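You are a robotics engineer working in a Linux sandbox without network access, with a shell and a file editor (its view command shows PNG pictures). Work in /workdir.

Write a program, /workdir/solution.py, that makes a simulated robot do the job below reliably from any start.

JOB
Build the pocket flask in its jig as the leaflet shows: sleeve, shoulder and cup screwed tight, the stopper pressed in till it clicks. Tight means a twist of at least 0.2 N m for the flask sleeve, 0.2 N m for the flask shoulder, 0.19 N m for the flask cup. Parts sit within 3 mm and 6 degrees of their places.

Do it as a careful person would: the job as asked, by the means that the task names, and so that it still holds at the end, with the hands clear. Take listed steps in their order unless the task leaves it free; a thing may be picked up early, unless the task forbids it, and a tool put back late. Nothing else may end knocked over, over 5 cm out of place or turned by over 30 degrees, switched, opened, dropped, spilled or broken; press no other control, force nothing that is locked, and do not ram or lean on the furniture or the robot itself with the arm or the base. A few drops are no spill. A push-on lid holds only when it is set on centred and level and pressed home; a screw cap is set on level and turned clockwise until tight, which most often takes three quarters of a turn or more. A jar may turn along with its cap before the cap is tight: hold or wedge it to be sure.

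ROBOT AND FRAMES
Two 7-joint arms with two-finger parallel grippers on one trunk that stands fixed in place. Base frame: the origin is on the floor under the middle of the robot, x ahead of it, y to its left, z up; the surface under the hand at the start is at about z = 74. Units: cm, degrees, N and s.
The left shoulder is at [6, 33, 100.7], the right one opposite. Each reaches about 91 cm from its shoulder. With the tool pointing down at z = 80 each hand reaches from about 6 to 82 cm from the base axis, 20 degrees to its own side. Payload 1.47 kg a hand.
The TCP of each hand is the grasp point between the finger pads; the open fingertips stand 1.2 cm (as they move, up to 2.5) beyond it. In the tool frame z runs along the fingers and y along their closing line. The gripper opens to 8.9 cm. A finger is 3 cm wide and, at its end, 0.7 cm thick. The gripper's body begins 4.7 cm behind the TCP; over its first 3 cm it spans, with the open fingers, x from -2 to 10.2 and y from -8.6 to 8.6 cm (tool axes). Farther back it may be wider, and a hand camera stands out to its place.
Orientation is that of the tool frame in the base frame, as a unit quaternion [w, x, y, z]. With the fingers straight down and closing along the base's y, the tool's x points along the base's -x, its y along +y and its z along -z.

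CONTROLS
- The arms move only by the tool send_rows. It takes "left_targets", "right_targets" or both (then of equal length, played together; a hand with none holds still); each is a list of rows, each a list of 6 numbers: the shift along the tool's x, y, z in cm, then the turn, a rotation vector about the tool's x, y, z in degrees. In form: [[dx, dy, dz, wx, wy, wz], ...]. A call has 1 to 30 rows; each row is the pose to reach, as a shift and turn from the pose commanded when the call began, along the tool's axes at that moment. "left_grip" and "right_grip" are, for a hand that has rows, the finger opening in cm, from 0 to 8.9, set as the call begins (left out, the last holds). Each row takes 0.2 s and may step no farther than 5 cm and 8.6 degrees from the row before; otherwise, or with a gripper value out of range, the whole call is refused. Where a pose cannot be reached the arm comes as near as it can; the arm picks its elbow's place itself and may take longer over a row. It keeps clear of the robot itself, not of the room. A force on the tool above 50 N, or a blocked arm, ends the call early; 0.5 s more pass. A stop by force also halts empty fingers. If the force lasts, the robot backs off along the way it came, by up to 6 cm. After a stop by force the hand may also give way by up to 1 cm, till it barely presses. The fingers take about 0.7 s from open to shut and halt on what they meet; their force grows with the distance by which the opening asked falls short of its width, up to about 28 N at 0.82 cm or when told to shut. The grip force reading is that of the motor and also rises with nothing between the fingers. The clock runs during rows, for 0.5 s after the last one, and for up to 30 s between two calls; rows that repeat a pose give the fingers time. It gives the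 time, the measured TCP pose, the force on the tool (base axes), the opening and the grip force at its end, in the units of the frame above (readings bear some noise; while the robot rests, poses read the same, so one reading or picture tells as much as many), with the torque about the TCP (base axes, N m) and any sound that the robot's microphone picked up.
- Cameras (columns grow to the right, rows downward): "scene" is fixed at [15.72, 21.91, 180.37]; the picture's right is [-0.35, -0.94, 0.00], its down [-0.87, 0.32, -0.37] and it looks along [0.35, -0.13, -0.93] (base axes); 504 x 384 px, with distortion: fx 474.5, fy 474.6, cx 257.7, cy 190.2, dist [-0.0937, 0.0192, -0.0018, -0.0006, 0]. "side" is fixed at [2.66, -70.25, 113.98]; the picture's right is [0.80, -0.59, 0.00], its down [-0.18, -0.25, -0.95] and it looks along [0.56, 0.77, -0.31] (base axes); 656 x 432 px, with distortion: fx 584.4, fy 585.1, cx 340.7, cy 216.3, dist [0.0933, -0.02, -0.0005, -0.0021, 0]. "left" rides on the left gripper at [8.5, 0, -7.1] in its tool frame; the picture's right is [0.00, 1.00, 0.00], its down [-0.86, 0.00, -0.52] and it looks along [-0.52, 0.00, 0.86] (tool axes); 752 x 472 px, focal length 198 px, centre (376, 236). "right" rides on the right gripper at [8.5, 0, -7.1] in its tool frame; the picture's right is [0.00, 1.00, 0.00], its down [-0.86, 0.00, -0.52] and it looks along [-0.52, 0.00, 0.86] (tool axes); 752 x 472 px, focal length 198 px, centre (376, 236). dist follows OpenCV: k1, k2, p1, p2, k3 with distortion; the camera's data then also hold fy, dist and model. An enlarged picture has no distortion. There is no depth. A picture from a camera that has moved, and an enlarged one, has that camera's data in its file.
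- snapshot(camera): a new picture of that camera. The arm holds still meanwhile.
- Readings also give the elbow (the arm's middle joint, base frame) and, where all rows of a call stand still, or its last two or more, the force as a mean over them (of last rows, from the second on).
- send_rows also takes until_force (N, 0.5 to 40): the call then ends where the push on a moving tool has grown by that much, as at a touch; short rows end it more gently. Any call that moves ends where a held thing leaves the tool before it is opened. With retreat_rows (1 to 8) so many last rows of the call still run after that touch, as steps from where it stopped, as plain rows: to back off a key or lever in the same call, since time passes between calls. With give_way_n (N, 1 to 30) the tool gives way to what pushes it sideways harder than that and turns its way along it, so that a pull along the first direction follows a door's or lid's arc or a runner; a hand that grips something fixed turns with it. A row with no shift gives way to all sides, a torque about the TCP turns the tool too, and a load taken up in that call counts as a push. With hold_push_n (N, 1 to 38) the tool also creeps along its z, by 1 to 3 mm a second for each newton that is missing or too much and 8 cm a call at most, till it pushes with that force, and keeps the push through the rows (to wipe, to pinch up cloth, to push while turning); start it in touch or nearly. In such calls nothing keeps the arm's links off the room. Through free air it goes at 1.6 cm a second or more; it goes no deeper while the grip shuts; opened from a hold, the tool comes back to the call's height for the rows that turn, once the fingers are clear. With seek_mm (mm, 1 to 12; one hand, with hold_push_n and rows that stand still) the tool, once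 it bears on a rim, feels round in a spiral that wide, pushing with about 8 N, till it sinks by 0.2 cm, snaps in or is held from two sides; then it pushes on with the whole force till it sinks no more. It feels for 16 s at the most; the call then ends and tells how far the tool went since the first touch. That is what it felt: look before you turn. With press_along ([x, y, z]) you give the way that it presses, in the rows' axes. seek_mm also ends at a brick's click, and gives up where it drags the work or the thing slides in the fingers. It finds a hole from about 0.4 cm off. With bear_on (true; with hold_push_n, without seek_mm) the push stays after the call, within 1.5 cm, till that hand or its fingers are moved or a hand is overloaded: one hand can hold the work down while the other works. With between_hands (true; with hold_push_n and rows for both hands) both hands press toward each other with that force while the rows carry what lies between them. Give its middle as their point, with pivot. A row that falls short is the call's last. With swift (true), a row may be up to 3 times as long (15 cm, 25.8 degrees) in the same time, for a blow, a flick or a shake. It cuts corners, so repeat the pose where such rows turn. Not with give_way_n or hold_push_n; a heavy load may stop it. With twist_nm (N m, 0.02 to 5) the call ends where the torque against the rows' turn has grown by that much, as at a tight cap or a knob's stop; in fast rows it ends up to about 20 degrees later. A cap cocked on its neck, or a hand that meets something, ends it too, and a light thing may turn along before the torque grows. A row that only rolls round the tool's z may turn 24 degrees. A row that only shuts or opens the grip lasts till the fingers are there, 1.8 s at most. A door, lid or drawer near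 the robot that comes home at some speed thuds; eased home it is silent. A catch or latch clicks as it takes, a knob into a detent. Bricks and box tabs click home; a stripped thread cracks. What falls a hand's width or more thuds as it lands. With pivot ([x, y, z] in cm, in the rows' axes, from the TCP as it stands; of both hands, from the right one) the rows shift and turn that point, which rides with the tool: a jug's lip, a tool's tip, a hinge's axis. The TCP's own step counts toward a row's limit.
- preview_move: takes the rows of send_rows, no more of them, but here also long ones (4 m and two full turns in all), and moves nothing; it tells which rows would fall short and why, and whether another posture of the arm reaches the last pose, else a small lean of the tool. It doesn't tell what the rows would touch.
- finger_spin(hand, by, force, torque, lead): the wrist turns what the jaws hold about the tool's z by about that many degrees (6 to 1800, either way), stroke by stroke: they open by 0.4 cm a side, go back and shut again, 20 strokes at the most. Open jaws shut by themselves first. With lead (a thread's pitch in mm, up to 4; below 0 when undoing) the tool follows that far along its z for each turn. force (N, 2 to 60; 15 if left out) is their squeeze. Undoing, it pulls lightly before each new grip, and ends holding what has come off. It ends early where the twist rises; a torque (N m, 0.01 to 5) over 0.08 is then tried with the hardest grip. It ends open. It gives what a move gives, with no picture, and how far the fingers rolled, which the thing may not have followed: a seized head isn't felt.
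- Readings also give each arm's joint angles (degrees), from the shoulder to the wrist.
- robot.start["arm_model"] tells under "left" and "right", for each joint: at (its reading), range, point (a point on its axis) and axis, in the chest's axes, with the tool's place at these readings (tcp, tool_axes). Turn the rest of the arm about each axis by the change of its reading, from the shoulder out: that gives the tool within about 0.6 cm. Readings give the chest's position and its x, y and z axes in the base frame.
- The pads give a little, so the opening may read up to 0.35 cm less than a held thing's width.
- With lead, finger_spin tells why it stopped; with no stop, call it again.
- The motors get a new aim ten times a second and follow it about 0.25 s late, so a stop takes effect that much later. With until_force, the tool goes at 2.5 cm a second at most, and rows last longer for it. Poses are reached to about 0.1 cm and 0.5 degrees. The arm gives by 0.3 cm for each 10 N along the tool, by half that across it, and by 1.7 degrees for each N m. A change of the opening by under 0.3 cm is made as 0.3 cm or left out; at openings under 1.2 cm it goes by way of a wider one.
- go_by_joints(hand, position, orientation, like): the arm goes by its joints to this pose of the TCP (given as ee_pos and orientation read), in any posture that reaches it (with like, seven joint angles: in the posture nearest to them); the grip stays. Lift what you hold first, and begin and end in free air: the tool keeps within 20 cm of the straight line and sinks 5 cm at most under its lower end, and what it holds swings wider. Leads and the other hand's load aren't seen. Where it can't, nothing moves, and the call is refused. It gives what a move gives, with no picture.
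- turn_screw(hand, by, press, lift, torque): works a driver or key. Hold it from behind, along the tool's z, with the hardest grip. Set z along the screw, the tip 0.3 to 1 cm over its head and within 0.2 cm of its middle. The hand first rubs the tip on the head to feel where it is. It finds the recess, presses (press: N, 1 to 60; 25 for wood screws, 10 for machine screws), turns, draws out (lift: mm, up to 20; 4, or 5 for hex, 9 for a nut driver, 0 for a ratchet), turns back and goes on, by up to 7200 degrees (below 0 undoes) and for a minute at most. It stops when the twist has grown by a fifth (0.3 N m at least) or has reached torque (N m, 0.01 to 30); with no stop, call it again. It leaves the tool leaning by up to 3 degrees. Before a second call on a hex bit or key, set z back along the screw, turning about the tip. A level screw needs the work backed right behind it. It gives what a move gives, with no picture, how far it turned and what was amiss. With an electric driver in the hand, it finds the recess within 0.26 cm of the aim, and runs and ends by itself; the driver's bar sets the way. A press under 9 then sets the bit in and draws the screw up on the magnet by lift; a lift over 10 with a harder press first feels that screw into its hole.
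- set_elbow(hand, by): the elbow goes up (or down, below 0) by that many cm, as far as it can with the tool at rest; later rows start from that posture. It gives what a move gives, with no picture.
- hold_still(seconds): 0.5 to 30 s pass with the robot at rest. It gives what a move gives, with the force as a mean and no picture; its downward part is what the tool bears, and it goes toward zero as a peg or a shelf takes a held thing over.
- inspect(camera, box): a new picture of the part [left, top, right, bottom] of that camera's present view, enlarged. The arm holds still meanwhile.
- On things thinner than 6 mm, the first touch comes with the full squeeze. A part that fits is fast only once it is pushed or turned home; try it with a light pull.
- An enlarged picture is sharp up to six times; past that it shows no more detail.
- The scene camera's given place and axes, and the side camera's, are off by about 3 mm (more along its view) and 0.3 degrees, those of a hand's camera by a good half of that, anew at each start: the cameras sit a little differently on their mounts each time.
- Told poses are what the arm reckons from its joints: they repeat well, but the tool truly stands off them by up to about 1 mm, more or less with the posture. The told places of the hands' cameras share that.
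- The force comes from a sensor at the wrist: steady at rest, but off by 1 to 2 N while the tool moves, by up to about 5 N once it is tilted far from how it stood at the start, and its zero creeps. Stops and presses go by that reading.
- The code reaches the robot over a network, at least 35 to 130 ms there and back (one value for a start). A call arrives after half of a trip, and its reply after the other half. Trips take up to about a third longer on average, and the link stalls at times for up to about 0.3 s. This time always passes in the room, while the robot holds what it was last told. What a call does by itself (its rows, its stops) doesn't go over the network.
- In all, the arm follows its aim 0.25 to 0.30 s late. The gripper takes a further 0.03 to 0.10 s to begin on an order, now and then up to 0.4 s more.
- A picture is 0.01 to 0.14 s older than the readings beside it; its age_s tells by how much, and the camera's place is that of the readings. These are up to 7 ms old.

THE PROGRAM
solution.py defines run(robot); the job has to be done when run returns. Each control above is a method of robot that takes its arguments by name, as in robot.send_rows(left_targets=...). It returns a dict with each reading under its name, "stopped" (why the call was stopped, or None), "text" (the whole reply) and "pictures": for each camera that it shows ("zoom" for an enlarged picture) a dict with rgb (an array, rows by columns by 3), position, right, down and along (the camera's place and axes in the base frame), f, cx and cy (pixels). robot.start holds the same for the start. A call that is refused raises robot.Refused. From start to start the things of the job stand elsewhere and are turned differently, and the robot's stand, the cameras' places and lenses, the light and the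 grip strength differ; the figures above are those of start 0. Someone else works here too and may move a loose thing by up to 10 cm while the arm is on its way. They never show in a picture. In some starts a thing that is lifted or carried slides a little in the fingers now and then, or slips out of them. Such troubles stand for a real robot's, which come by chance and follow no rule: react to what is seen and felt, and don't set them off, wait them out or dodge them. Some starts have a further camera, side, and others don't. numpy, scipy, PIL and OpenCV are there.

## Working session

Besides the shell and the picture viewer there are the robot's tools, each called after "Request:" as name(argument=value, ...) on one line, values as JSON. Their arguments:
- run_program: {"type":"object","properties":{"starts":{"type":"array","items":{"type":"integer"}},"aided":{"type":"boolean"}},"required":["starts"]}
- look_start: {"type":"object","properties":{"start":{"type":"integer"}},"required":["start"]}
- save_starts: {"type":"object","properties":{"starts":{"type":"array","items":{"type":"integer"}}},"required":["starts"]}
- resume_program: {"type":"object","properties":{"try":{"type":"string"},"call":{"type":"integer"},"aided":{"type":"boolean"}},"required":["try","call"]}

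Start 0 reads:
time_s: 0.0
left_ee_pos: [40.68, 22.01, 106.37]
left_orientation: [0.0, 0.001, 1.0, 0.0]
left_force: [0.0, 0.0, 0.0]
left_torque: [0.0, 0.0, 0.0]
left_gripper_width: 8.87
left_grip_force: 0.0
left_joint angles: [37.1, -23.4, -15.8, 123.0, -6.3, 79.7, -156.4]
left_elbow: [1.29, 38.38, 129.59]
right_ee_pos: [43.41, -16.13, 102.42]
right_orientation: [0.001, -0.001, 1.0, 0.002]
right_force: [0.0, 0.0, 0.0]
right_torque: [0.0, 0.0, 0.0]
right_gripper_width: 8.87
right_grip_force: 0.0
right_joint angles: [82.9, -22.3, -50.4, 120.8, -17.6, 74.4, -140.6]
right_elbow: [9.02, -41.51, 129.09]
chest position: [0.0, -0.01, 100.7]
chest axes: [[1.0, -0.0002, 0.0], [0.0002, 1.0, 0.0], [0.0, 0.0, 1.0]]
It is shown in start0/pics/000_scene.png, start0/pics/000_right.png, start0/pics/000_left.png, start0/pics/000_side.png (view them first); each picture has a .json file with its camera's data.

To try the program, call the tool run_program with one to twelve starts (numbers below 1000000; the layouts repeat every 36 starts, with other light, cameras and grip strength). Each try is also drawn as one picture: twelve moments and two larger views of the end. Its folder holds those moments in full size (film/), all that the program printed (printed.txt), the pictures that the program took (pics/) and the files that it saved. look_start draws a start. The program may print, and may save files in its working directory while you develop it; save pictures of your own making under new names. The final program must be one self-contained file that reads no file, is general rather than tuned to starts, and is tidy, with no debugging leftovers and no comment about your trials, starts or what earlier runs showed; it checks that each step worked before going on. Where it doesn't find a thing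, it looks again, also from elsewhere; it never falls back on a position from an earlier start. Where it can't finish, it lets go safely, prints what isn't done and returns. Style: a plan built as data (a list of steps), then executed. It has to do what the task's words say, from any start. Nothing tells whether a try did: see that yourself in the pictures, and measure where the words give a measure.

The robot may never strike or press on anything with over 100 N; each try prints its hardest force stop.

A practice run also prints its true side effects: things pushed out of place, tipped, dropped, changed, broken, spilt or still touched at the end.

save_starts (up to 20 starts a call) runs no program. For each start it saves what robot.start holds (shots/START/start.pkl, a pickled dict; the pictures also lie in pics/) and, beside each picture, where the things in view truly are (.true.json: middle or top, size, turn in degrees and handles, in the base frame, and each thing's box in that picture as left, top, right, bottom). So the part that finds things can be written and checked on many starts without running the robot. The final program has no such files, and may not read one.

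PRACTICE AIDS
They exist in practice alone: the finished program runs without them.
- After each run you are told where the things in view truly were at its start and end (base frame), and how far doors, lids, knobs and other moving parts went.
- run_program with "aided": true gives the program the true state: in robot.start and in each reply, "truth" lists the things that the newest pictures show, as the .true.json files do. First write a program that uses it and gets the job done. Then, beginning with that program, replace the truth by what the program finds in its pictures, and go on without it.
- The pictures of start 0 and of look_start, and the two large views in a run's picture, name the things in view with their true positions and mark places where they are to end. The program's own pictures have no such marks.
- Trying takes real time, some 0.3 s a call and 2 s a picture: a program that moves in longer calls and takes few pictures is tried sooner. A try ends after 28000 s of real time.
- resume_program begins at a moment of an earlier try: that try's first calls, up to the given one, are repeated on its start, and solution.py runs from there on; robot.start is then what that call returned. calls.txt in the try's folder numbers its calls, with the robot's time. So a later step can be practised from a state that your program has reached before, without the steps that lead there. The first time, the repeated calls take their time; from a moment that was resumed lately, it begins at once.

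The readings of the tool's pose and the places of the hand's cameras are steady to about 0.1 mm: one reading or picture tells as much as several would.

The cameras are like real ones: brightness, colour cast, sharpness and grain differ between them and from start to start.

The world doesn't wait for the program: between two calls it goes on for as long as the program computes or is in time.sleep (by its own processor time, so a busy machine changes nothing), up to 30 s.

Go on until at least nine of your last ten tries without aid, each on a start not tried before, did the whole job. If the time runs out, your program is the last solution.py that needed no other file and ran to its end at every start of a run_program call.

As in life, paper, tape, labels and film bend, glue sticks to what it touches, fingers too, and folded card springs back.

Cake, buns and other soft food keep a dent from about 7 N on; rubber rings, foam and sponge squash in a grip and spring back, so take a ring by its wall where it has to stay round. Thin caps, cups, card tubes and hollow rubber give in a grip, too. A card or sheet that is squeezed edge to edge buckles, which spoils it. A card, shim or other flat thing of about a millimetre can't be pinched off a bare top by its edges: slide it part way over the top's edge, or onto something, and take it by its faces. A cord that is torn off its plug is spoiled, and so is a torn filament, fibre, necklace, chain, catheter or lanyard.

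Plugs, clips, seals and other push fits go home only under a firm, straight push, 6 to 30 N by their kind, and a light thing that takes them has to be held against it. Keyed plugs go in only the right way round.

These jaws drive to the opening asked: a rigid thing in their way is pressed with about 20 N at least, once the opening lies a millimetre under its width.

```bash
cd /workdir; ls -laR . | head -50; cat start0/pics/*.json; nproc; free -g; python3 -V
```

```text
.:
total 16
drwxr-xr-x  4 agent agent 4096 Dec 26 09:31 .
drwxr-xr-x 22 root  root  4096 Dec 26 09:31 ..
drwxr-xr-x  2 agent agent 4096 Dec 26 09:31 pics
drwxr-xr-x  3 agent agent 4096 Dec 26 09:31 start0

./pics:
total 8
drwxr-xr-x 2 agent agent 4096 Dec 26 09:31 .
drwxr-xr-x 4 agent agent 4096 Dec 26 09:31 ..

./start0:
total 12
drwxr-xr-x 3 agent agent 4096 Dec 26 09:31 .
drwxr-xr-x 4 agent agent 4096 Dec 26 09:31 ..
drwxr-xr-x 2 agent agent 4096 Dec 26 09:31 pics

./start0/pics:
total 1612
drwxr-xr-x 2 agent agent   4096 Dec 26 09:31 .
drwxr-xr-x 3 agent agent   4096 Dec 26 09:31 ..
-rw-r--r-- 1 agent agent    193 Jan  1  1970 000_left.json
-rw-r--r-- 1 agent agent 424359 Jan  1  1970 000_left.png
-rw-r--r-- 1 agent agent    195 Jan  1  1970 000_right.json
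-rw-r--r-- 1 agent agent 474901 Jan  1  1970 000_right.png
-rw-r--r-- 1 agent agent    277 Jan  1  1970 000_scene.json
-rw-r--r-- 1 agent agent 317768 Jan  1  1970 000_scene.png
-rw-r--r-- 1 agent agent    274 Jan  1  1970 000_side.json
-rw-r--r-- 1 agent agent 402960 Jan  1  1970 000_side.png
{"position": [32.11, 21.9, 113.43], "right": [0.0028, 1.0, 0.0004], "down": [0.8561, -0.0026, 0.5168], "along": [0.5168, -0.0011, -0.8561], "f": 198.3, "cx": 376.0, "cy": 236.0, "age_s": 0.031}{"position": [34.85, -16.17, 109.51], "right": [-0.0017, 1.0, 0.0038], "down": [0.8546, -0.0006, 0.5193], "along": [0.5193, 0.0042, -0.8546], "f": 198.3, "cx": 376.0, "cy": 236.0, "age_s": 0.043}{"position": [15.72, 21.91, 180.37], "right": [-0.3462, -0.9382, 0.0], "down": [-0.8711, 0.3215, -0.3712], "along": [0.3482, -0.1285, -0.9286], "f": 474.5, "cx": 257.7, "cy": 190.2, "fy": 474.6, "dist": [-0.0937, 0.0192, -0.0018, -0.0006, 0], "model": "radial", "age_s": 0.038}{"position": [2.66, -70.25, 113.98], "right": [0.8047, -0.5937, 0.0], "down": [-0.1827, -0.2477, -0.9515], "along": [0.5649, 0.7656, -0.3078], "f": 584.4, "cx": 340.7, "cy": 216.3, "fy": 585.1, "dist": [0.0933, -0.02, -0.0005, -0.0021, 0], "model": "radial", "age_s": 0.041}2
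               total        used        free      shared  buff/cache   available
Mem:               3           0           3           0           0           3
Swap:              0           0           0
Python 3.13.15
```

View /workdir/start0/pics/000_scene.png

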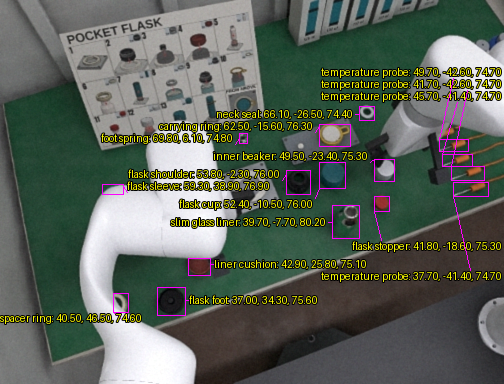

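View /workdir/start0/pics/000_right.png

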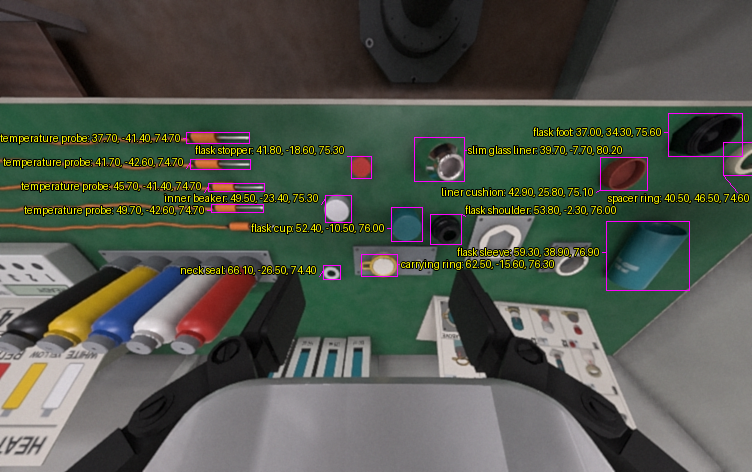

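View /workdir/start0/pics/000_left.png

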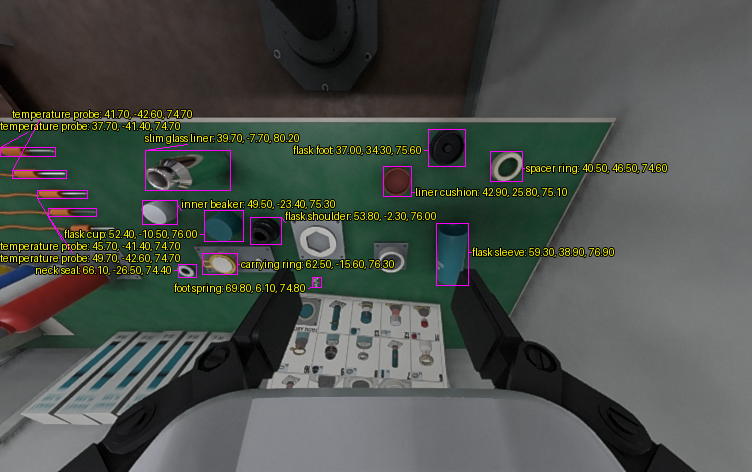

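View /workdir/start0/pics/000_side.png

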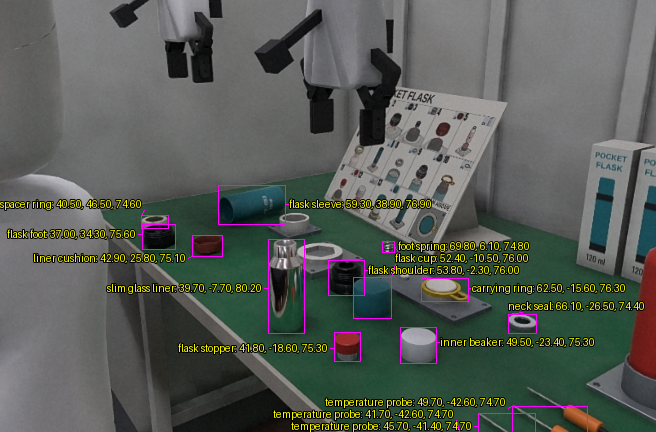

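Request:
save_starts(starts=[0,1,2,3,4,5,6,7,8,9,10,11,12,13,14,15,16,17,18,19])

```text
shots/0: start.pkl, pics/000_scene.true.json, pics/000_right.true.json, pics/000_left.true.json, pics/000_side.true.json
shots/1: start.pkl, pics/000_scene.true.json, pics/000_right.true.json, pics/000_left.true.json, pics/000_side.true.json
shots/2: start.pkl, pics/000_scene.true.json, pics/000_right.true.json, pics/000_left.true.json, pics/000_side.true.json
shots/3: start.pkl, pics/000_scene.true.json, pics/000_right.true.json, pics/000_left.true.json, pics/000_side.true.json
shots/4: start.pkl, pics/000_scene.true.json, pics/000_right.true.json, pics/000_left.true.json, pics/000_side.true.json
shots/5: start.pkl, pics/000_scene.true.json, pics/000_right.true.json, pics/000_left.true.json, pics/000_side.true.json
shots/6: start.pkl, pics/000_scene.true.json, pics/000_right.true.json, pics/000_left.true.json, pics/000_side.true.json
shots/7: start.pkl, pics/000_scene.true.json, pics/000_right.true.json, pics/000_left.true.json, pics/000_side.true.json
shots/8: start.pkl, pics/000_scene.true.json, pics/000_right.true.json, pics/000_left.true.json, pics/000_side.true.json
shots/9: start.pkl, pics/000_scene.true.json, pics/000_right.true.json, pics/000_left.true.json, pics/000_side.true.json
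shots/10: start.pkl, pics/000_scene.true.json, pics/000_right.true.json, pics/000_left.true.json, pics/000_side.true.json
shots/11: start.pkl, pics/000_scene.true.json, pics/000_right.true.json, pics/000_left.true.json, pics/000_side.true.json
shots/12: start.pkl, pics/000_scene.true.json, pics/000_right.true.json, pics/000_left.true.json, pics/000_side.true.json
shots/13: start.pkl, pics/000_scene.true.json, pics/000_right.true.json, pics/000_left.true.json, pics/000_side.true.json
shots/14: start.pkl, pics/000_scene.true.json, pics/000_right.true.json, pics/000_left.true.json, pics/000_side.true.json
shots/15: start.pkl, pics/000_scene.true.json, pics/000_right.true.json, pics/000_left.true.json, pics/000_side.true.json
shots/16: start.pkl, pics/000_scene.true.json, pics/000_right.true.json, pics/000_left.true.json, pics/000_side.true.json
shots/17: start.pkl, pics/000_scene.true.json, pics/000_right.true.json, pics/000_left.true.json, pics/000_side.true.json
shots/18: start.pkl, pics/000_scene.true.json, pics/000_right.true.json, pics/000_left.true.json, pics/000_side.true.json
shots/19: start.pkl, pics/000_scene.true.json, pics/000_right.true.json, pics/000_left.true.json, pics/000_side.true.json
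```

Request:
save_starts(starts=[20,21,22,23,24,25,26,27,28,29,30,31,32,33,34,35])

```text
shots/20: start.pkl, pics/000_scene.true.json, pics/000_right.true.json, pics/000_left.true.json, pics/000_side.true.json
shots/21: start.pkl, pics/000_scene.true.json, pics/000_right.true.json, pics/000_left.true.json, pics/000_side.true.json
shots/22: start.pkl, pics/000_scene.true.json, pics/000_right.true.json, pics/000_left.true.json, pics/000_side.true.json
shots/23: start.pkl, pics/000_scene.true.json, pics/000_right.true.json, pics/000_left.true.json, pics/000_side.true.json
shots/24: start.pkl, pics/000_scene.true.json, pics/000_right.true.json, pics/000_left.true.json, pics/000_side.true.json
shots/25: start.pkl, pics/000_scene.true.json, pics/000_right.true.json, pics/000_left.true.json, pics/000_side.true.json
shots/26: start.pkl, pics/000_scene.true.json, pics/000_right.true.json, pics/000_left.true.json, pics/000_side.true.json
shots/27: start.pkl, pics/000_scene.true.json, pics/000_right.true.json, pics/000_left.true.json, pics/000_side.true.json
shots/28: start.pkl, pics/000_scene.true.json, pics/000_right.true.json, pics/000_left.true.json, pics/000_side.true.json
shots/29: start.pkl, pics/000_scene.true.json, pics/000_right.true.json, pics/000_left.true.json, pics/000_side.true.json
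shots/30: start.pkl, pics/000_scene.true.json, pics/000_right.true.json, pics/000_left.true.json, pics/000_side.true.json
shots/31: start.pkl, pics/000_scene.true.json, pics/000_right.true.json, pics/000_left.true.json, pics/000_side.true.json
shots/32: start.pkl, pics/000_scene.true.json, pics/000_right.true.json, pics/000_left.true.json, pics/000_side.true.json
shots/33: start.pkl, pics/000_scene.true.json, pics/000_right.true.json, pics/000_left.true.json, pics/000_side.true.json
shots/34: start.pkl, pics/000_scene.true.json, pics/000_right.true.json, pics/000_left.true.json, pics/000_side.true.json
shots/35: start.pkl, pics/000_scene.true.json, pics/000_right.true.json, pics/000_left.true.json, pics/000_side.true.json
```

```bash
cd /workdir; ls shots/0/pics; cat shots/0/pics/000_left.true.json; echo; python3 -c "
import pickle
s=pickle.load(open('shots/0/start.pkl','rb'))
for k,v in s.items():
    if k=='pictures':
        for c,p in v.items(): print(c,{a:(b if a!='rgb' else b.shape) for a,b in p.items()})
    else: print(k,repr(v))
"; pip list 2>/dev/null
```

```text
000_left.json
000_left.png
000_left.true.json
000_right.json
000_right.png
000_right.true.json
000_scene.json
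000_scene.png
000_scene.true.json
000_side.json
000_side.png
000_side.true.json
{"time_s": 0.0, "things": [{"name": "flask foot", "centre": [37.0, 34.3, 75.6], "size": [5.8, 5.8, 3.2], "yaw": 117.0, "tilt": 0, "foot_top_z": [74.0, 77.2], "box": [428, 129, 465, 166]}, {"name": "foot spring", "centre": [69.8, 6.1, 74.8], "size": [2.1, 2.0, 1.6], "yaw": 68.0, "tilt": 0, "foot_top_z": [74.0, 75.6], "box": [312, 277, 321, 287]}, {"name": "liner cushion", "centre": [42.9, 25.8, 75.1], "size": [5.2, 5.2, 2.2], "yaw": 94.0, "tilt": 0, "foot_top_z": [74.0, 76.2], "box": [383, 166, 411, 196]}, {"name": "slim glass liner", "centre": [39.7, -7.7, 80.2], "size": [4.6, 4.6, 12.5], "yaw": 60.0, "tilt": 0, "foot_top_z": [74.0, 86.5], "box": [145, 150, 230, 190]}, {"name": "spacer ring", "centre": [40.5, 46.5, 74.6], "size": [5.2, 5.2, 1.2], "yaw": 94.0, "tilt": 0, "foot_top_z": [74.0, 75.2], "box": [490, 151, 522, 181]}, {"name": "neck seal", "centre": [66.1, -26.5, 74.4], "size": [3.7, 3.7, 0.9], "yaw": -11.0, "tilt": 0, "foot_top_z": [74.0, 74.9], "box": [178, 264, 196, 277]}, {"name": "carrying ring", "centre": [62.5, -15.6, 76.3], "size": [7.9, 5.8, 0.6], "yaw": -90.0, "tilt": 0, "foot_top_z": [75.9, 76.6], "box": [202, 253, 237, 274]}, {"name": "inner beaker", "centre": [49.5, -23.4, 75.3], "size": [4.5, 4.5, 2.6], "yaw": 82.0, "tilt": 0, "foot_top_z": [74.0, 76.6], "box": [142, 200, 177, 224]}, {"name": "flask sleeve", "centre": [59.3, 38.9, 76.9], "size": [5.9, 5.9, 13.4], "yaw": -173.0, "tilt": 90, "foot_top_z": [74.0, 79.9], "box": [436, 223, 468, 285]}, {"name": "flask shoulder", "centre": [53.8, -2.3, 76.0], "size": [5.8, 5.8, 4.0], "yaw": 3.0, "tilt": 0, "foot_top_z": [74.0, 78.0], "box": [250, 217, 281, 244]}, {"name": "flask stopper", "centre": [41.8, -18.6, 75.3], "size":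 [3.2, 3.2, 2.6], "yaw": -74.0, "tilt": 0, "foot_top_z": [74.0, 76.6]}, {"name": "flask cup", "centre": [52.4, -10.5, 76.0], "size": [5.6, 5.6, 4.0], "yaw": -106.0, "tilt": 0, "foot_top_z": [74.0, 78.0], "box": [204, 210, 243, 241]}, {"name": "temperature probe", "centre": [45.7, -41.4, 74.7], "size": [1.5, 1.5, 9.8], "yaw": 0.0, "tilt": 90, "foot_top_z": [73.7, 75.7], "box": [37, 190, 87, 198]}, {"name": "temperature probe", "centre": [37.7, -41.4, 74.7], "size": [1.5, 1.5, 9.8], "yaw": 0.0, "tilt": 90, "foot_top_z": [73.7, 75.7], "box": [0, 147, 55, 156]}, {"name": "temperature probe", "centre": [41.7, -42.6, 74.7], "size": [1.5, 1.5, 9.8], "yaw": 0.0, "tilt": 90, "foot_top_z": [73.7, 75.7], "box": [12, 170, 66, 178]}, {"name": "temperature probe", "centre": [49.7, -42.6, 74.7], "size": [1.5, 1.5, 9.8], "yaw": 0.0, "tilt": 90, "foot_top_z": [73.7, 75.7], "box": [48, 208, 96, 216]}]}
stopped None
text 'time_s: 0.0\nleft_ee_pos: [40.68, 22.01, 106.37]\nleft_orientation: [0.0, 0.001, 1.0, 0.0]\nleft_force: [0.0, 0.0, 0.0]\nleft_torque: [0.0, 0.0, 0.0]\nleft_gripper_width: 8.87\nleft_grip_force: 0.0\nleft_joint angles: [37.1, -23.4, -15.8, 123.0, -6.3, 79.7, -156.4]\nleft_elbow: [1.29, 38.38, 129.59]\nright_ee_pos: [43.41, -16.13, 102.42]\nright_orientation: [0.001, -0.001, 1.0, 0.002]\nright_force: [0.0, 0.0, 0.0]\nright_torque: [0.0, 0.0, 0.0]\nright_gripper_width: 8.87\nright_grip_force: 0.0\nright_joint angles: [82.9, -22.3, -50.4, 120.8, -17.6, 74.4, -140.6]\nright_elbow: [9.02, -41.51, 129.09]\nchest position: [0.0, -0.01, 100.7]\nchest axes: [[1.0, -0.0002, 0.0], [0.0002, 1.0, 0.0], [0.0, 0.0, 1.0]]'
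time_s 0.0
left_ee_pos [40.68, 22.01, 106.37]
left_orientation [0.0, 0.001, 1.0, 0.0]
left_force [0.0, 0.0, 0.0]
left_torque [0.0, 0.0, 0.0]
left_gripper_width 8.87
left_grip_force 0.0
left_joint angles [37.1, -23.4, -15.8, 123.0, -6.3, 79.7, -156.4]
left_elbow [1.29, 38.38, 129.59]
right_ee_pos [43.41, -16.13, 102.42]
right_orientation [0.001, -0.001, 1.0, 0.002]
right_force [0.0, 0.0, 0.0]
right_torque [0.0, 0.0, 0.0]
right_gripper_width 8.87
right_grip_force 0.0
right_joint angles [82.9, -22.3, -50.4, 120.8, -17.6, 74.4, -140.6]
right_elbow [9.02, -41.51, 129.09]
chest position [0.0, -0.01, 100.7]
chest axes [[1.0, -0.0002, 0.0], [0.0002, 1.0, 0.0], [0.0, 0.0, 1.0]]
scene {'position': array([ 15.72,  21.91, 180.37]), 'right': array([-0.3462, -0.9382,  0.    ]), 'down': array([-0.8711,  0.3215, -0.3712]), 'along': array([ 0.3482, -0.1285, -0.9286]), 'f': 474.5, 'cx': 257.7, 'cy': 190.2, 'fy': 474.6, 'dist': array([-0.0937,  0.0192, -0.0018, -0.0006,  0.    ]), 'model': 'radial', 'age_s': 0.038, 'rgb': (384, 504, 3)}
right {'position': array([ 34.85, -16.17, 109.51]), 'right': array([-0.0017,  1.    ,  0.0038]), 'down': array([ 8.546e-01, -6.000e-04,  5.193e-01]), 'along': array([ 0.5193,  0.0042, -0.8546]), 'f': 198.3, 'cx': 376.0, 'cy': 236.0, 'age_s': 0.043, 'rgb': (472, 752, 3)}
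left {'position': array([ 32.11,  21.9 , 113.43]), 'right': array([2.8e-03, 1.0e+00, 4.0e-04]), 'down': array([ 0.8561, -0.0026,  0.5168]), 'along': array([ 0.5168, -0.0011, -0.8561]), 'f': 198.3, 'cx': 376.0, 'cy': 236.0, 'age_s': 0.031, 'rgb': (472, 752, 3)}
side {'position': array([  2.66, -70.25, 113.98]), 'right': array([ 0.8047, -0.5937,  0.    ]), 'down': array([-0.1827, -0.2477, -0.9515]), 'along': array([ 0.5649,  0.7656, -0.3078]), 'f': 584.4, 'cx': 340.7, 'cy': 216.3, 'fy': 585.1, 'dist': array([ 0.0933, -0.02  , -0.0005, -0.0021,  0.    ]), 'model': 'radial', 'age_s': 0.041, 'rgb': (432, 656, 3)}
arm_model {'left': {'at': [37.12, -23.45, -15.81, 122.98, -6.3, 79.74, -156.44], 'range': [[-175.0, 175.0], [-116.0, 118.0], [-175.0, 175.0], [-3.0, 181.0], [-175.0, 175.0], [-95.0, 178.0], [-175.0, 175.0]], 'point': [[6.0, 33.0, 0.0], [6.0, 33.0, 0.0], [-3.3, 40.03, 26.88], [1.26, 38.38, 28.89], [33.73, 25.07, 30.37], [33.73, 25.07, 30.37], [40.68, 22.02, 20.66]], 'axis': [[0.0, 0.0, -1.0], [0.6035, 0.7974, 0.0], [0.3173, -0.2401, -0.9174], [0.3813, 0.9181, -0.1084], [-0.9011, 0.3953, 0.1782], [0.4017, 0.9158, -0.0004], [0.0003, 0.0003, 1.0]], 'slides': [False, False, False, False, False, False, False], 'tcp': [40.68, 22.01, 5.68], 'tool_axes': [[-1.0, 0.0022, 0.0003], [0.0022, 1.0, -0.0003], [-0.0003, -0.0003, -1.0]]}, 'right': {'at': [82.92, -22.32, -50.42, 120.84, -17.64, 74.36, -140.58], 'range': [[-175.0, 175.0], [-116.0, 118.0], [-175.0, 175.0], [-3.0, 181.0], [-175.0, 175.0], [-95.0, 178.0], [-175.0, 175.0]], 'point': [[6.0, -33.0, 0.0], [6.0, -33.0, 0.0], [4.63, -44.04, 27.1], [9.02, -41.47, 28.37], [37.49, -21.01, 26.37], [37.49, -21.01, 26.37], [43.37, -16.15, 16.69]], 'axis': [[0.0, 0.0, 1.0], [-0.9924, 0.1233, 0.0], [-0.0469, -0.377, 0.925], [-0.5444, 0.7861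, 0.2928], [0.7431, 0.6139, -0.2664], [-0.6367, 0.7711, 0.0007], [0.0022, 0.0026, -1.0]], 'slides': [False, False, False, False, False, False, False], 'tcp': [43.4, -16.11, 1.71], 'tool_axes': [[-1.0, -0.0022, -0.0022], [-0.0022, 1.0, 0.0026], [0.0022, 0.0026, -1.0]]}}
```

```bash
cd /workdir; cat > show_truth.py <<'E'
import json,glob,sys,pickle
def truth(s):
    T={}
    for f in sorted(glob.glob(f'shots/{s}/pics/*.true.json')):
        for t in json.load(open(f))['things']:
            T[(t['name'],tuple(t['centre']))]=t
    return list(T.values())
if __name__=='__main__':
  for s in sys.argv[1:]:
    p=pickle.load(open(f'shots/{s}/start.pkl','rb'))
    print('==',s,list(p['pictures']),p['left_ee_pos'],p['right_ee_pos'],p['chest position'])
    for t in sorted(truth(s),key=lambda t:t['name']):
        if 'probe' in t['name']: continue
        print('  %-20s'%t['name'],t['centre'],t['size'],t['yaw'],t['tilt'],t['foot_top_z'],{k:v for k,v in t.items() if k not in('name','centre','size','yaw','tilt','foot_top_z','box')} or '')
E
python3 show_truth.py 0 1 2 3 4 5
python3 - <<'E'
from PIL import Image
ims=[Image.open(f'/workdir/shots/{s}/pics/000_scene.png') for s in range(12)]
W=Image.new('RGB',(504*4,384*3))
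for i,im in enumerate(ims):
    W.paste(im.resize((504,384)),(504*(i%4),384*(i//4)))
W.save('/workdir/m.png')
print([im.size for im in ims])
E
```

```text
== 0 ['scene', 'right', 'left', 'side'] [40.68, 22.01, 106.37] [43.41, -16.13, 102.42] [0.0, -0.01, 100.7]
  carrying ring        [62.5, -15.6, 76.3] [7.9, 5.8, 0.6] -90.0 0 [75.9, 76.6] 
  flask cup            [52.4, -10.5, 76.0] [5.6, 5.6, 4.0] -106.0 0 [74.0, 78.0] 
  flask foot           [37.0, 34.3, 75.6] [5.8, 5.8, 3.2] 117.0 0 [74.0, 77.2] 
  flask shoulder       [53.8, -2.3, 76.0] [5.8, 5.8, 4.0] 3.0 0 [74.0, 78.0] 
  flask sleeve         [59.3, 38.9, 76.9] [5.9, 5.9, 13.4] -173.0 90 [74.0, 79.9] 
  flask stopper        [41.8, -18.6, 75.3] [3.2, 3.2, 2.6] -74.0 0 [74.0, 76.6] 
  foot spring          [69.8, 6.1, 74.8] [2.1, 2.0, 1.6] 68.0 0 [74.0, 75.6] 
  inner beaker         [49.5, -23.4, 75.3] [4.5, 4.5, 2.6] 82.0 0 [74.0, 76.6] 
  liner cushion        [42.9, 25.8, 75.1] [5.2, 5.2, 2.2] 94.0 0 [74.0, 76.2] 
  neck seal            [66.1, -26.5, 74.4] [3.7, 3.7, 0.9] -11.0 0 [74.0, 74.9] 
  slim glass liner     [39.7, -7.7, 80.2] [4.6, 4.6, 12.5] 60.0 0 [74.0, 86.5] 
  spacer ring          [40.5, 46.5, 74.6] [5.2, 5.2, 1.2] 94.0 0 [74.0, 75.2] 
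== 1 ['scene', 'right', 'left', 'side'] [43.45, 15.8, 101.14] [43.75, -15.15, 105.91] [-0.0, -0.01, 100.71]
  carrying ring        [72.5, -20.6, 76.3] [7.9, 5.8, 0.6] -90.0 0 [75.9, 76.6] 
  flask cup            [64.9, -11.9, 76.0] [5.6, 5.6, 4.0] 9.0 0 [74.0, 78.0] 
  flask foot           [49.6, -11.4, 75.6] [5.8, 5.8, 3.2] -8.0 0 [74.0, 77.2] 
  flask shoulder       [75.2, -1.2, 76.0] [5.8, 5.8, 4.0] 68.0 0 [74.0, 78.0] 
  flask sleeve         [53.5, 5.2, 76.9] [5.9, 5.9, 13.4] -175.0 90 [74.0, 79.9] 
  flask stopper        [77.6, 12.7, 75.3] [3.2, 3.2, 2.6] 115.0 0 [74.0, 76.6] 
  foot spring          [56.1, -28.3, 74.8] [2.1, 2.0, 1.6] 163.0 0 [74.0, 75.6] 
  inner beaker         [48.1, -28.0, 75.3] [4.5, 4.5, 2.6] -140.0 0 [74.0, 76.6] 
  liner cushion        [51.7, 20.1, 75.1] [5.2, 5.2, 2.2] -35.0 0 [74.0, 76.2] 
  neck seal            [64.7, -3.4, 74.4] [3.7, 3.7, 0.9] 57.0 0 [74.0, 74.9] 
  slim glass liner     [61.1, 24.2, 80.2] [4.6, 4.6, 12.5] -171.0 0 [74.0, 86.5] 
  spacer ring          [51.7, 42.7, 74.6] [5.2, 5.2, 1.2] 50.0 0 [74.0, 75.2] 
== 2 ['scene', 'right', 'left', 'side'] [44.21, 13.49, 101.17] [44.3, -32.89, 98.67] [0.01, 0.01, 100.69]
  carrying ring        [72.5, -30.6, 76.3] [7.9, 5.8, 0.6] -90.0 0 [75.9, 76.6] 
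  flask cup            [62.8, -27.7, 76.0] [5.6, 5.6, 4.0] 11.0 0 [74.0, 78.0] 
  flask foot           [53.6, 4.6, 75.6] [5.8, 5.8, 3.2] -120.0 0 [74.0, 77.2] 
  flask shoulder       [70.7, -15.0, 76.0] [5.8, 5.8, 4.0] 35.0 0 [74.0, 78.0] 
  flask sleeve         [76.9, 21.1, 76.9] [5.9, 5.9, 13.4] -33.0 90 [74.0, 79.9] 
  flask stopper        [51.9, -25.9, 75.3] [3.2, 3.2, 2.6] -29.0 0 [74.0, 76.6] 
  foot spring          [85.6, -33.7, 74.8] [2.1, 2.0, 1.6] -165.0 0 [74.0, 75.6] 
  inner beaker         [57.9, -18.6, 75.3] [4.5, 4.5, 2.6] -9.0 0 [74.0, 76.6] 
  liner cushion        [52.4, 15.1, 75.1] [5.2, 5.2, 2.2] 102.0 0 [74.0, 76.2] 
  neck seal            [49.6, -16.6, 74.4] [3.7, 3.7, 0.9] -168.0 0 [74.0, 74.9] 
  slim glass liner     [50.5, -11.6, 80.2] [4.6, 4.6, 12.5] 141.0 0 [74.0, 86.5] 
  spacer ring          [69.3, 3.7, 74.6] [5.2, 5.2, 1.2] -99.0 0 [74.0, 75.2] 
== 3 ['scene', 'right', 'left', 'side'] [48.39, 22.86, 99.85] [49.68, -22.69, 99.4] [0.0, 0.01, 100.69]
  carrying ring        [57.5, -25.6, 76.3] [7.9, 5.8, 0.6] -90.0 0 [75.9, 76.6] 
  flask cup            [48.8, -14.8, 76.0] [5.6, 5.6, 4.0] 105.0 0 [74.0, 78.0] 
  flask foot           [40.0, 16.2, 75.6] [5.8, 5.8, 3.2] 71.0 0 [74.0, 77.2] 
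  flask shoulder       [34.7, -27.7, 76.0] [5.8, 5.8, 4.0] -88.0 0 [74.0, 78.0] 
  flask sleeve         [44.1, 28.5, 76.9] [5.9, 5.9, 13.4] -7.0 90 [74.0, 79.9] 
  flask stopper        [46.5, -25.5, 75.3] [3.2, 3.2, 2.6] -134.0 0 [74.0, 76.6] 
  foot spring          [45.6, -36.6, 74.8] [2.1, 2.0, 1.6] 47.0 0 [74.0, 75.6] 
  inner beaker         [39.4, -10.4, 75.3] [4.5, 4.5, 2.6] 53.0 0 [74.0, 76.6] 
  leaflet              [82.1, 8.3, 87.3] [42.0, 19.3, 26.5] -92.0 0 [74.0, 100.5] 
  liner cushion        [38.1, 37.3, 75.1] [5.2, 5.2, 2.2] 91.0 0 [74.0, 76.2] 
  neck seal            [36.8, -18.3, 74.4] [3.7, 3.7, 0.9] -48.0 0 [74.0, 74.9] 
  slim glass liner     [59.2, 26.4, 80.2] [4.6, 4.6, 12.5] -76.0 0 [74.0, 86.5] 
  spacer ring          [64.3, 9.0, 74.6] [5.2, 5.2, 1.2] -17.0 0 [74.0, 75.2] 
  test flask           [59.5, -55.0, 83.9] [5.8, 5.8, 18.6] -90.0 0 [74.6, 93.2] 
== 4 ['scene', 'right', 'left', 'side'] [37.73, 10.32, 108.65] [48.13, -22.48, 98.7] [-0.0, -0.01, 100.71]
  carrying ring        [57.5, -25.6, 76.3] [7.9, 5.8, 0.6] -90.0 0 [75.9, 76.6] 
  flask cup            [47.4, -24.0, 76.0] [5.6, 5.6, 4.0] 111.0 0 [74.0, 78.0] 
  flask foot           [65.5, -5.7, 75.6] [5.8, 5.8, 3.2] -163.0 0 [74.0, 77.2] 
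  flask shoulder       [35.7, -6.3, 76.0] [5.8, 5.8, 4.0] 149.0 0 [74.0, 78.0] 
  flask sleeve         [61.6, 22.7, 76.9] [5.9, 5.9, 13.4] 128.0 90 [74.0, 79.9] 
  flask stopper        [43.1, -34.6, 75.3] [3.2, 3.2, 2.6] -85.0 0 [74.0, 76.6] 
  foot spring          [52.7, -36.4, 74.8] [2.1, 2.0, 1.6] 87.0 0 [74.0, 75.6] 
  inner beaker         [46.5, 17.0, 75.3] [4.5, 4.5, 2.6] 136.0 0 [74.0, 76.6] 
  liner cushion        [49.6, 7.2, 75.1] [5.2, 5.2, 2.2] 134.0 0 [74.0, 76.2] 
  neck seal            [50.8, -16.2, 74.4] [3.7, 3.7, 0.9] 69.0 0 [74.0, 74.9] 
  slim glass liner     [44.0, 26.5, 80.2] [4.6, 4.6, 12.5] 18.0 0 [74.0, 86.5] 
  spacer ring          [62.7, 37.9, 74.6] [5.2, 5.2, 1.2] 41.0 0 [74.0, 75.2] 
  test flask           [59.5, -55.0, 83.9] [5.8, 5.8, 18.6] -90.0 0 [74.6, 93.2] 
== 5 ['scene', 'right', 'left', 'side'] [43.39, 16.04, 101.77] [40.35, -22.76, 108.03] [-0.01, -0.01, 100.71]
  carrying ring        [62.5, -20.6, 76.3] [7.9, 5.8, 0.6] -90.0 0 [75.9, 76.6] 
  flask cup            [65.1, -32.4, 76.0] [5.6, 5.6, 4.0] -132.0 0 [74.0, 78.0] 
  flask foot           [54.0, -9.8, 75.6] [5.8, 5.8, 3.2] -118.0 0 [74.0, 77.2] 
  flask shoulder       [41.2, -11.4, 76.0] [5.8, 5.8, 4.0] -97.0 0 [74.0, 78.0] 
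  flask sleeve         [42.8, 13.5, 76.9] [5.9, 5.9, 13.4] -46.0 90 [74.0, 79.9] 
  flask stopper        [55.6, 17.2, 75.3] [3.2, 3.2, 2.6] 172.0 0 [74.0, 76.6] 
  foot spring          [43.2, 0.8, 74.8] [2.1, 2.0, 1.6] -127.0 0 [74.0, 75.6] 
  inner beaker         [44.7, -30.6, 75.3] [4.5, 4.5, 2.6] 13.0 0 [74.0, 76.6] 
  liner cushion        [68.8, 9.2, 75.1] [5.2, 5.2, 2.2] -134.0 0 [74.0, 76.2] 
  neck seal            [69.9, -18.4, 74.4] [3.7, 3.7, 0.9] 30.0 0 [74.0, 74.9] 
  slim glass liner     [66.0, -3.0, 80.2] [4.6, 4.6, 12.5] 99.0 0 [74.0, 86.5] 
  spacer ring          [43.6, 25.5, 74.6] [5.2, 5.2, 1.2] 97.0 0 [74.0, 75.2] 
[(504, 384), (504, 384), (504, 384), (504, 384), (504, 384), (504, 384), (504, 384), (504, 384), (504, 384), (504, 384), (504, 384), (504, 384)]
```

View /workdir/m.png

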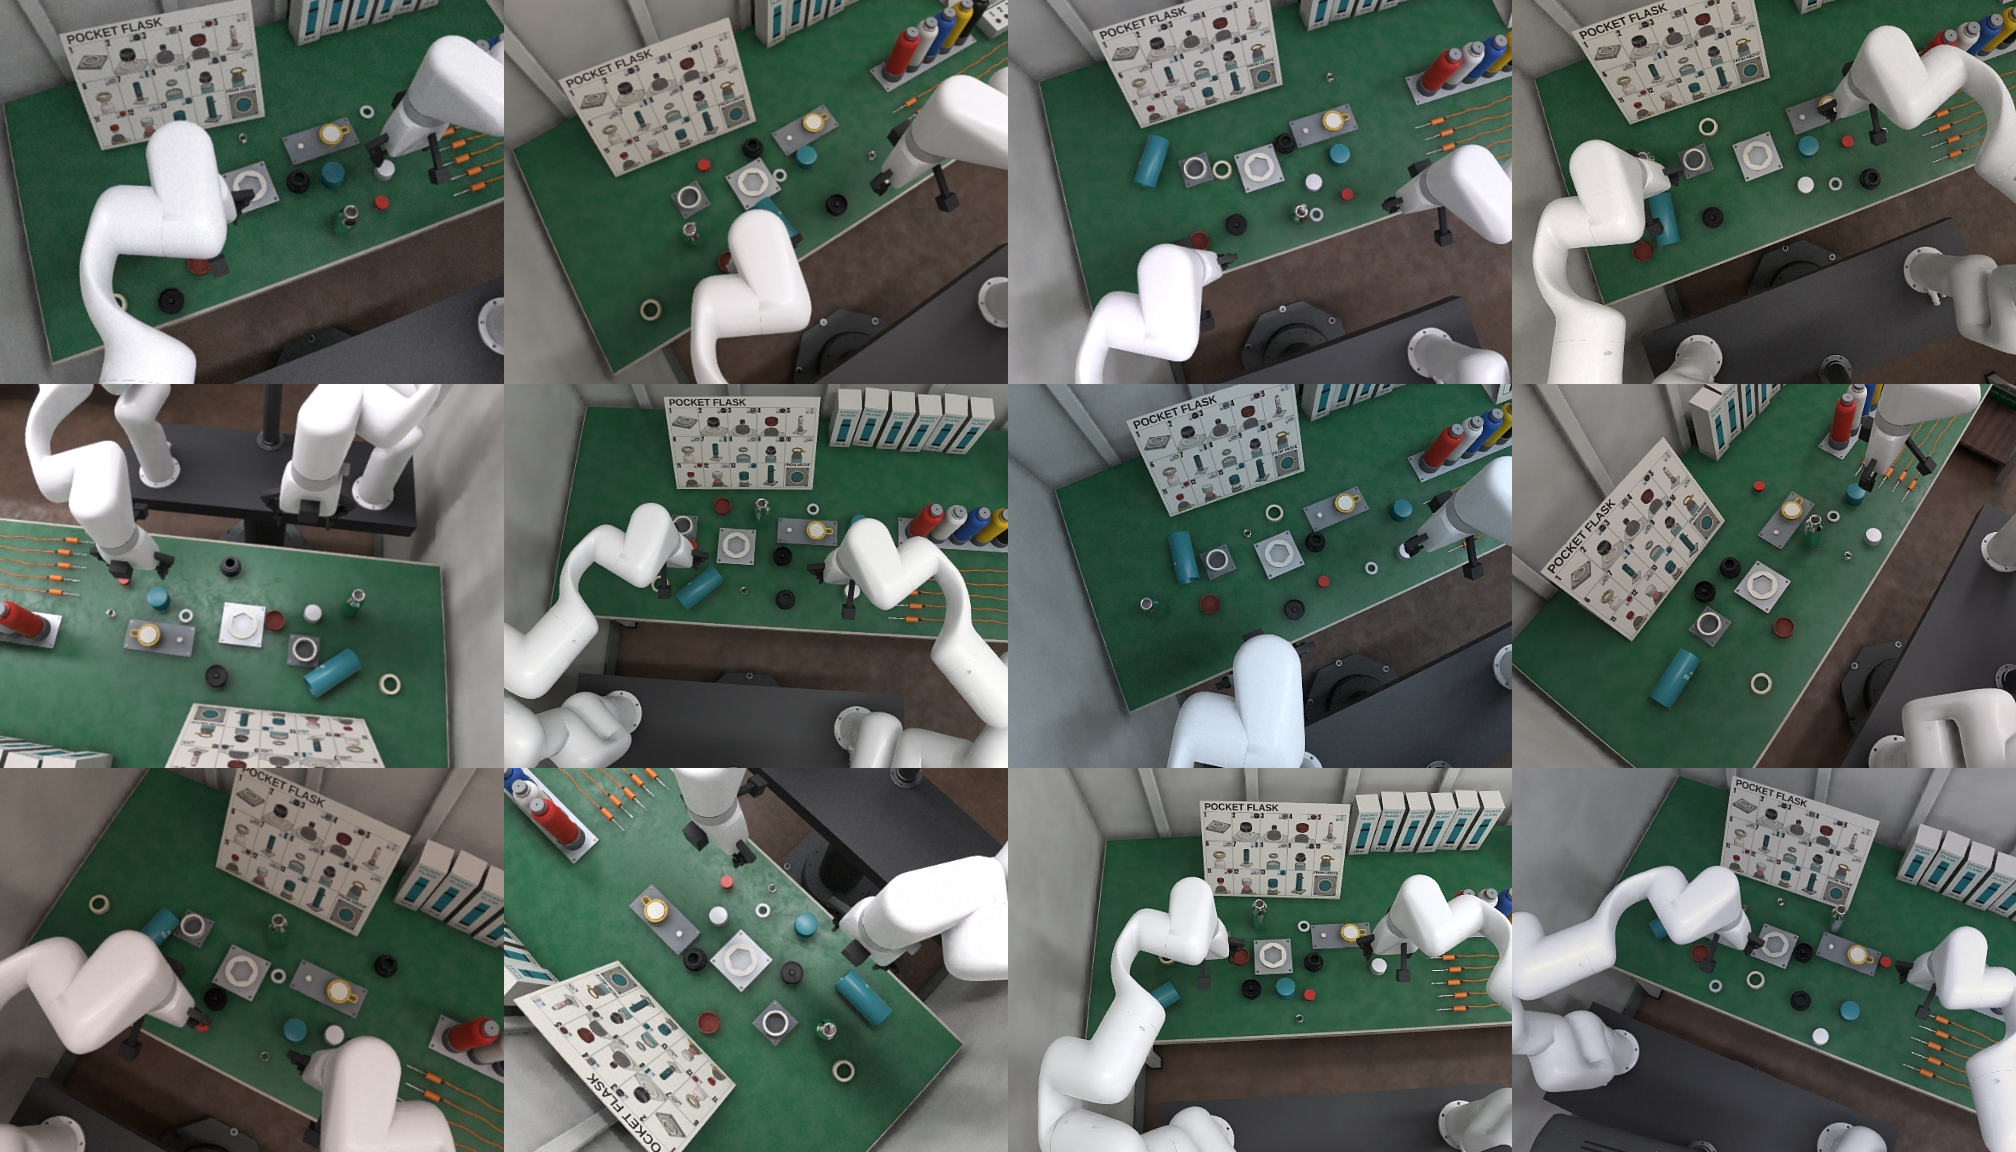

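```bash
cd /workdir; cat > solution.py <<'E'
import numpy as np
from PIL import Image
def run(robot):
    def z(cam,box,name):
        r=robot.inspect(camera=cam,box=box)
        p=r['pictures']['zoom']
        print(name,p['rgb'].shape,{k:v for k,v in p.items() if k!='rgb'})
        Image.fromarray(p['rgb']).save(name+'.png')
        return r
    r=z('scene',[155,5,325,115],'leaf')
    print(r['text'])
    z('scene',[160,20,230,70],'leaf_a')
    z('scene',[215,20,285,70],'leaf_b')
    z('scene',[255,20,325,70],'leaf_c')
    z('scene',[160,58,230,108],'leaf_d')
    z('scene',[215,58,285,108],'leaf_e')
    z('scene',[255,58,325,108],'leaf_f')
E
```

```text
(no output)
```

Request:
run_program(starts=[5], aided=true)

```text
start 5: the program ran to its end; ended at 1 s after 7 calls; force stops 0; side effects: none; picture: runs/003_start5/film.png
truly, at the start (base frame, cm): flask foot middle [54.0, -9.8, 75.6], turned -118.0 degrees; foot spring middle [43.2, 0.8, 74.8], turned -127.0 degrees; liner cushion middle [68.8, 9.2, 75.1], turned -134.0 degrees; slim glass liner middle [66.0, -3.0, 80.2], turned 99.0 degrees; spacer ring middle [43.6, 25.5, 74.6], turned 97.0 degrees; neck seal middle [69.9, -18.4, 74.4], turned 30.0 degrees; carrying ring middle [62.5, -20.6, 76.3], turned -90.0 degrees; inner beaker middle [44.7, -30.6, 75.3], turned 13.0 degrees; flask sleeve middle [42.8, 13.5, 76.9], turned -46.0 degrees; flask shoulder middle [41.2, -11.4, 76.0], turned -97.0 degrees; flask stopper middle [55.6, 17.2, 75.3], turned 172.0 degrees; flask cup middle [65.1, -32.4, 76.0], turned -132.0 degrees; temperature probe middle [37.7, -46.4, 74.7], turned 0.0 degrees; temperature probe middle [45.7, -46.4, 74.7], turned 0.0 degrees; temperature probe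 middle [41.7, -47.6, 74.7], turned 0.0 degrees; temperature probe middle [49.7, -47.6, 74.7], turned 0.0 degrees
truly, at the end (base frame, cm): flask foot middle [54.0, -9.8, 75.6], turned -118.0 degrees; foot spring middle [43.2, 0.8, 74.8], turned -127.0 degrees; liner cushion middle [68.8, 9.2, 75.1], turned -134.0 degrees; slim glass liner middle [66.0, -3.0, 80.2], turned 99.0 degrees; spacer ring middle [43.6, 25.5, 74.6], turned 97.0 degrees; neck seal middle [69.9, -18.4, 74.4], turned 30.0 degrees; carrying ring middle [62.5, -20.6, 76.3], turned -90.0 degrees; inner beaker middle [44.7, -30.6, 75.3], turned 13.0 degrees; flask sleeve middle [42.8, 13.5, 76.9], turned -46.0 degrees; flask shoulder middle [41.2, -11.4, 76.0], turned -97.0 degrees; flask stopper middle [55.6, 17.2, 75.3], turned 172.0 degrees; flask cup middle [65.1, -32.4, 76.0], turned -132.0 degrees; temperature probe middle [37.7, -46.4, 74.7], turned 0.0 degrees; temperature probe middle [45.7, -46.4, 74.7], turned 0.0 degrees; temperature probe middle [41.7, -47.6, 74.7], turned 0.0 degrees; temperature probe middle [49.7, -47.6, 74.7], turned 0.0 degrees
leaf (383, 504, 3) {'position': array([ 14.19,  -6.05, 210.25]), 'right': array([ 0.0623, -0.9981,  0.    ]), 'down': array([-0.966 , -0.0603, -0.2515]), 'along': array([ 0.251 ,  0.0157, -0.9679]), 'f': 1384.6, 'cx': 304.5, 'cy': 575.6, 'age_s': 0.067}
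2.92 times; it has an f, cx and cy of its own
leaf_a (383, 504, 3) {'position': array([ 14.19,  -6.05, 210.25]), 'right': array([ 0.0623, -0.9981,  0.    ]), 'down': array([-0.966 , -0.0603, -0.2515]), 'along': array([ 0.251 ,  0.0157, -0.9679]), 'f': 3356.6, 'cx': 700.8, 'cy': 1228.4, 'age_s': 0.075}
leaf_b (383, 504, 3) {'position': array([ 14.19,  -6.05, 210.25]), 'right': array([ 0.0623, -0.9981,  0.    ]), 'down': array([-0.966 , -0.0603, -0.2515]), 'along': array([ 0.251 ,  0.0157, -0.9679]), 'f': 3377.0, 'cx': 307.1, 'cy': 1232.8, 'age_s': 0.092}
leaf_c (383, 504, 3) {'position': array([ 14.19,  -6.05, 210.25]), 'right': array([ 0.0623, -0.9981,  0.    ]), 'down': array([-0.966 , -0.0603, -0.2515]), 'along': array([ 0.251 ,  0.0157, -0.9679]), 'f': 3372.9, 'cx': 18.8, 'cy': 1232.5, 'age_s': 0.109}
leaf_d (383, 504, 3) {'position': array([ 14.19,  -6.05, 210.25]), 'right': array([ 0.0623, -0.9981,  0.    ]), 'down': array([-0.966 , -0.0603, -0.2515]), 'along': array([ 0.251 ,  0.0157, -0.9679]), 'f': 3372.9, 'cx': 701.1, 'cy': 958.2, 'age_s': 0.06}
leaf_e (383, 504, 3) {'position': array([ 14.19,  -6.05, 210.25]), 'right': array([ 0.0623, -0.9981,  0.    ]), 'down': array([-0.966 , -0.0603, -0.2515]), 'along': array([ 0.251 ,  0.0157, -0.9679]), 'f': 3393.4, 'cx': 307.3, 'cy': 961.1, 'age_s': 0.077}
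leaf_f (383, 504, 3) {'position': array([ 14.19,  -6.05, 210.25]), 'right': array([ 0.0623, -0.9981,  0.    ]), 'down': array([-0.966 , -0.0603, -0.2515]), 'along': array([ 0.251 ,  0.0157, -0.9679]), 'f': 3389.2, 'cx': 18.9, 'cy': 960.8, 'age_s': 0.105}
```

```bash
cd /workdir; ls -R runs/003_start5 | head -60; python3 - <<'E'
from PIL import Image
import glob
d='/workdir/runs/003_start5/'
W=Image.new('RGB',(504*3,384*2))
for i,c in enumerate('abcdef'):
    f=glob.glob(d+f'**/leaf_{c}.png',recursive=True)[0]
    W.paste(Image.open(f),(504*(i%3),384*(i//3)))
W.save('/workdir/m.png')
E
```

```text
runs/003_start5:
calls.txt
film
film.png
leaf.png
leaf_a.png
leaf_b.png
leaf_c.png
leaf_d.png
leaf_e.png
leaf_f.png
pics
printed.txt
solution.py

runs/003_start5/film:
00_0s.png
01_0s.png
02_0s.png
03_0s.png
04_0s.png
05_0s.png
06_1s.png
07_1s.png
08_1s.png
09_1s.png
10_1s.png
11_1s.png

runs/003_start5/pics:
000_left.json
000_left.png
000_right.json
000_right.png
000_scene.json
000_scene.png
000_side.json
000_side.png
001_zoom.json
001_zoom.png
002_zoom.json
002_zoom.png
003_zoom.json
003_zoom.png
004_zoom.json
004_zoom.png
005_zoom.json
005_zoom.png
006_zoom.json
006_zoom.png
007_zoom.json
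007_zoom.png
```

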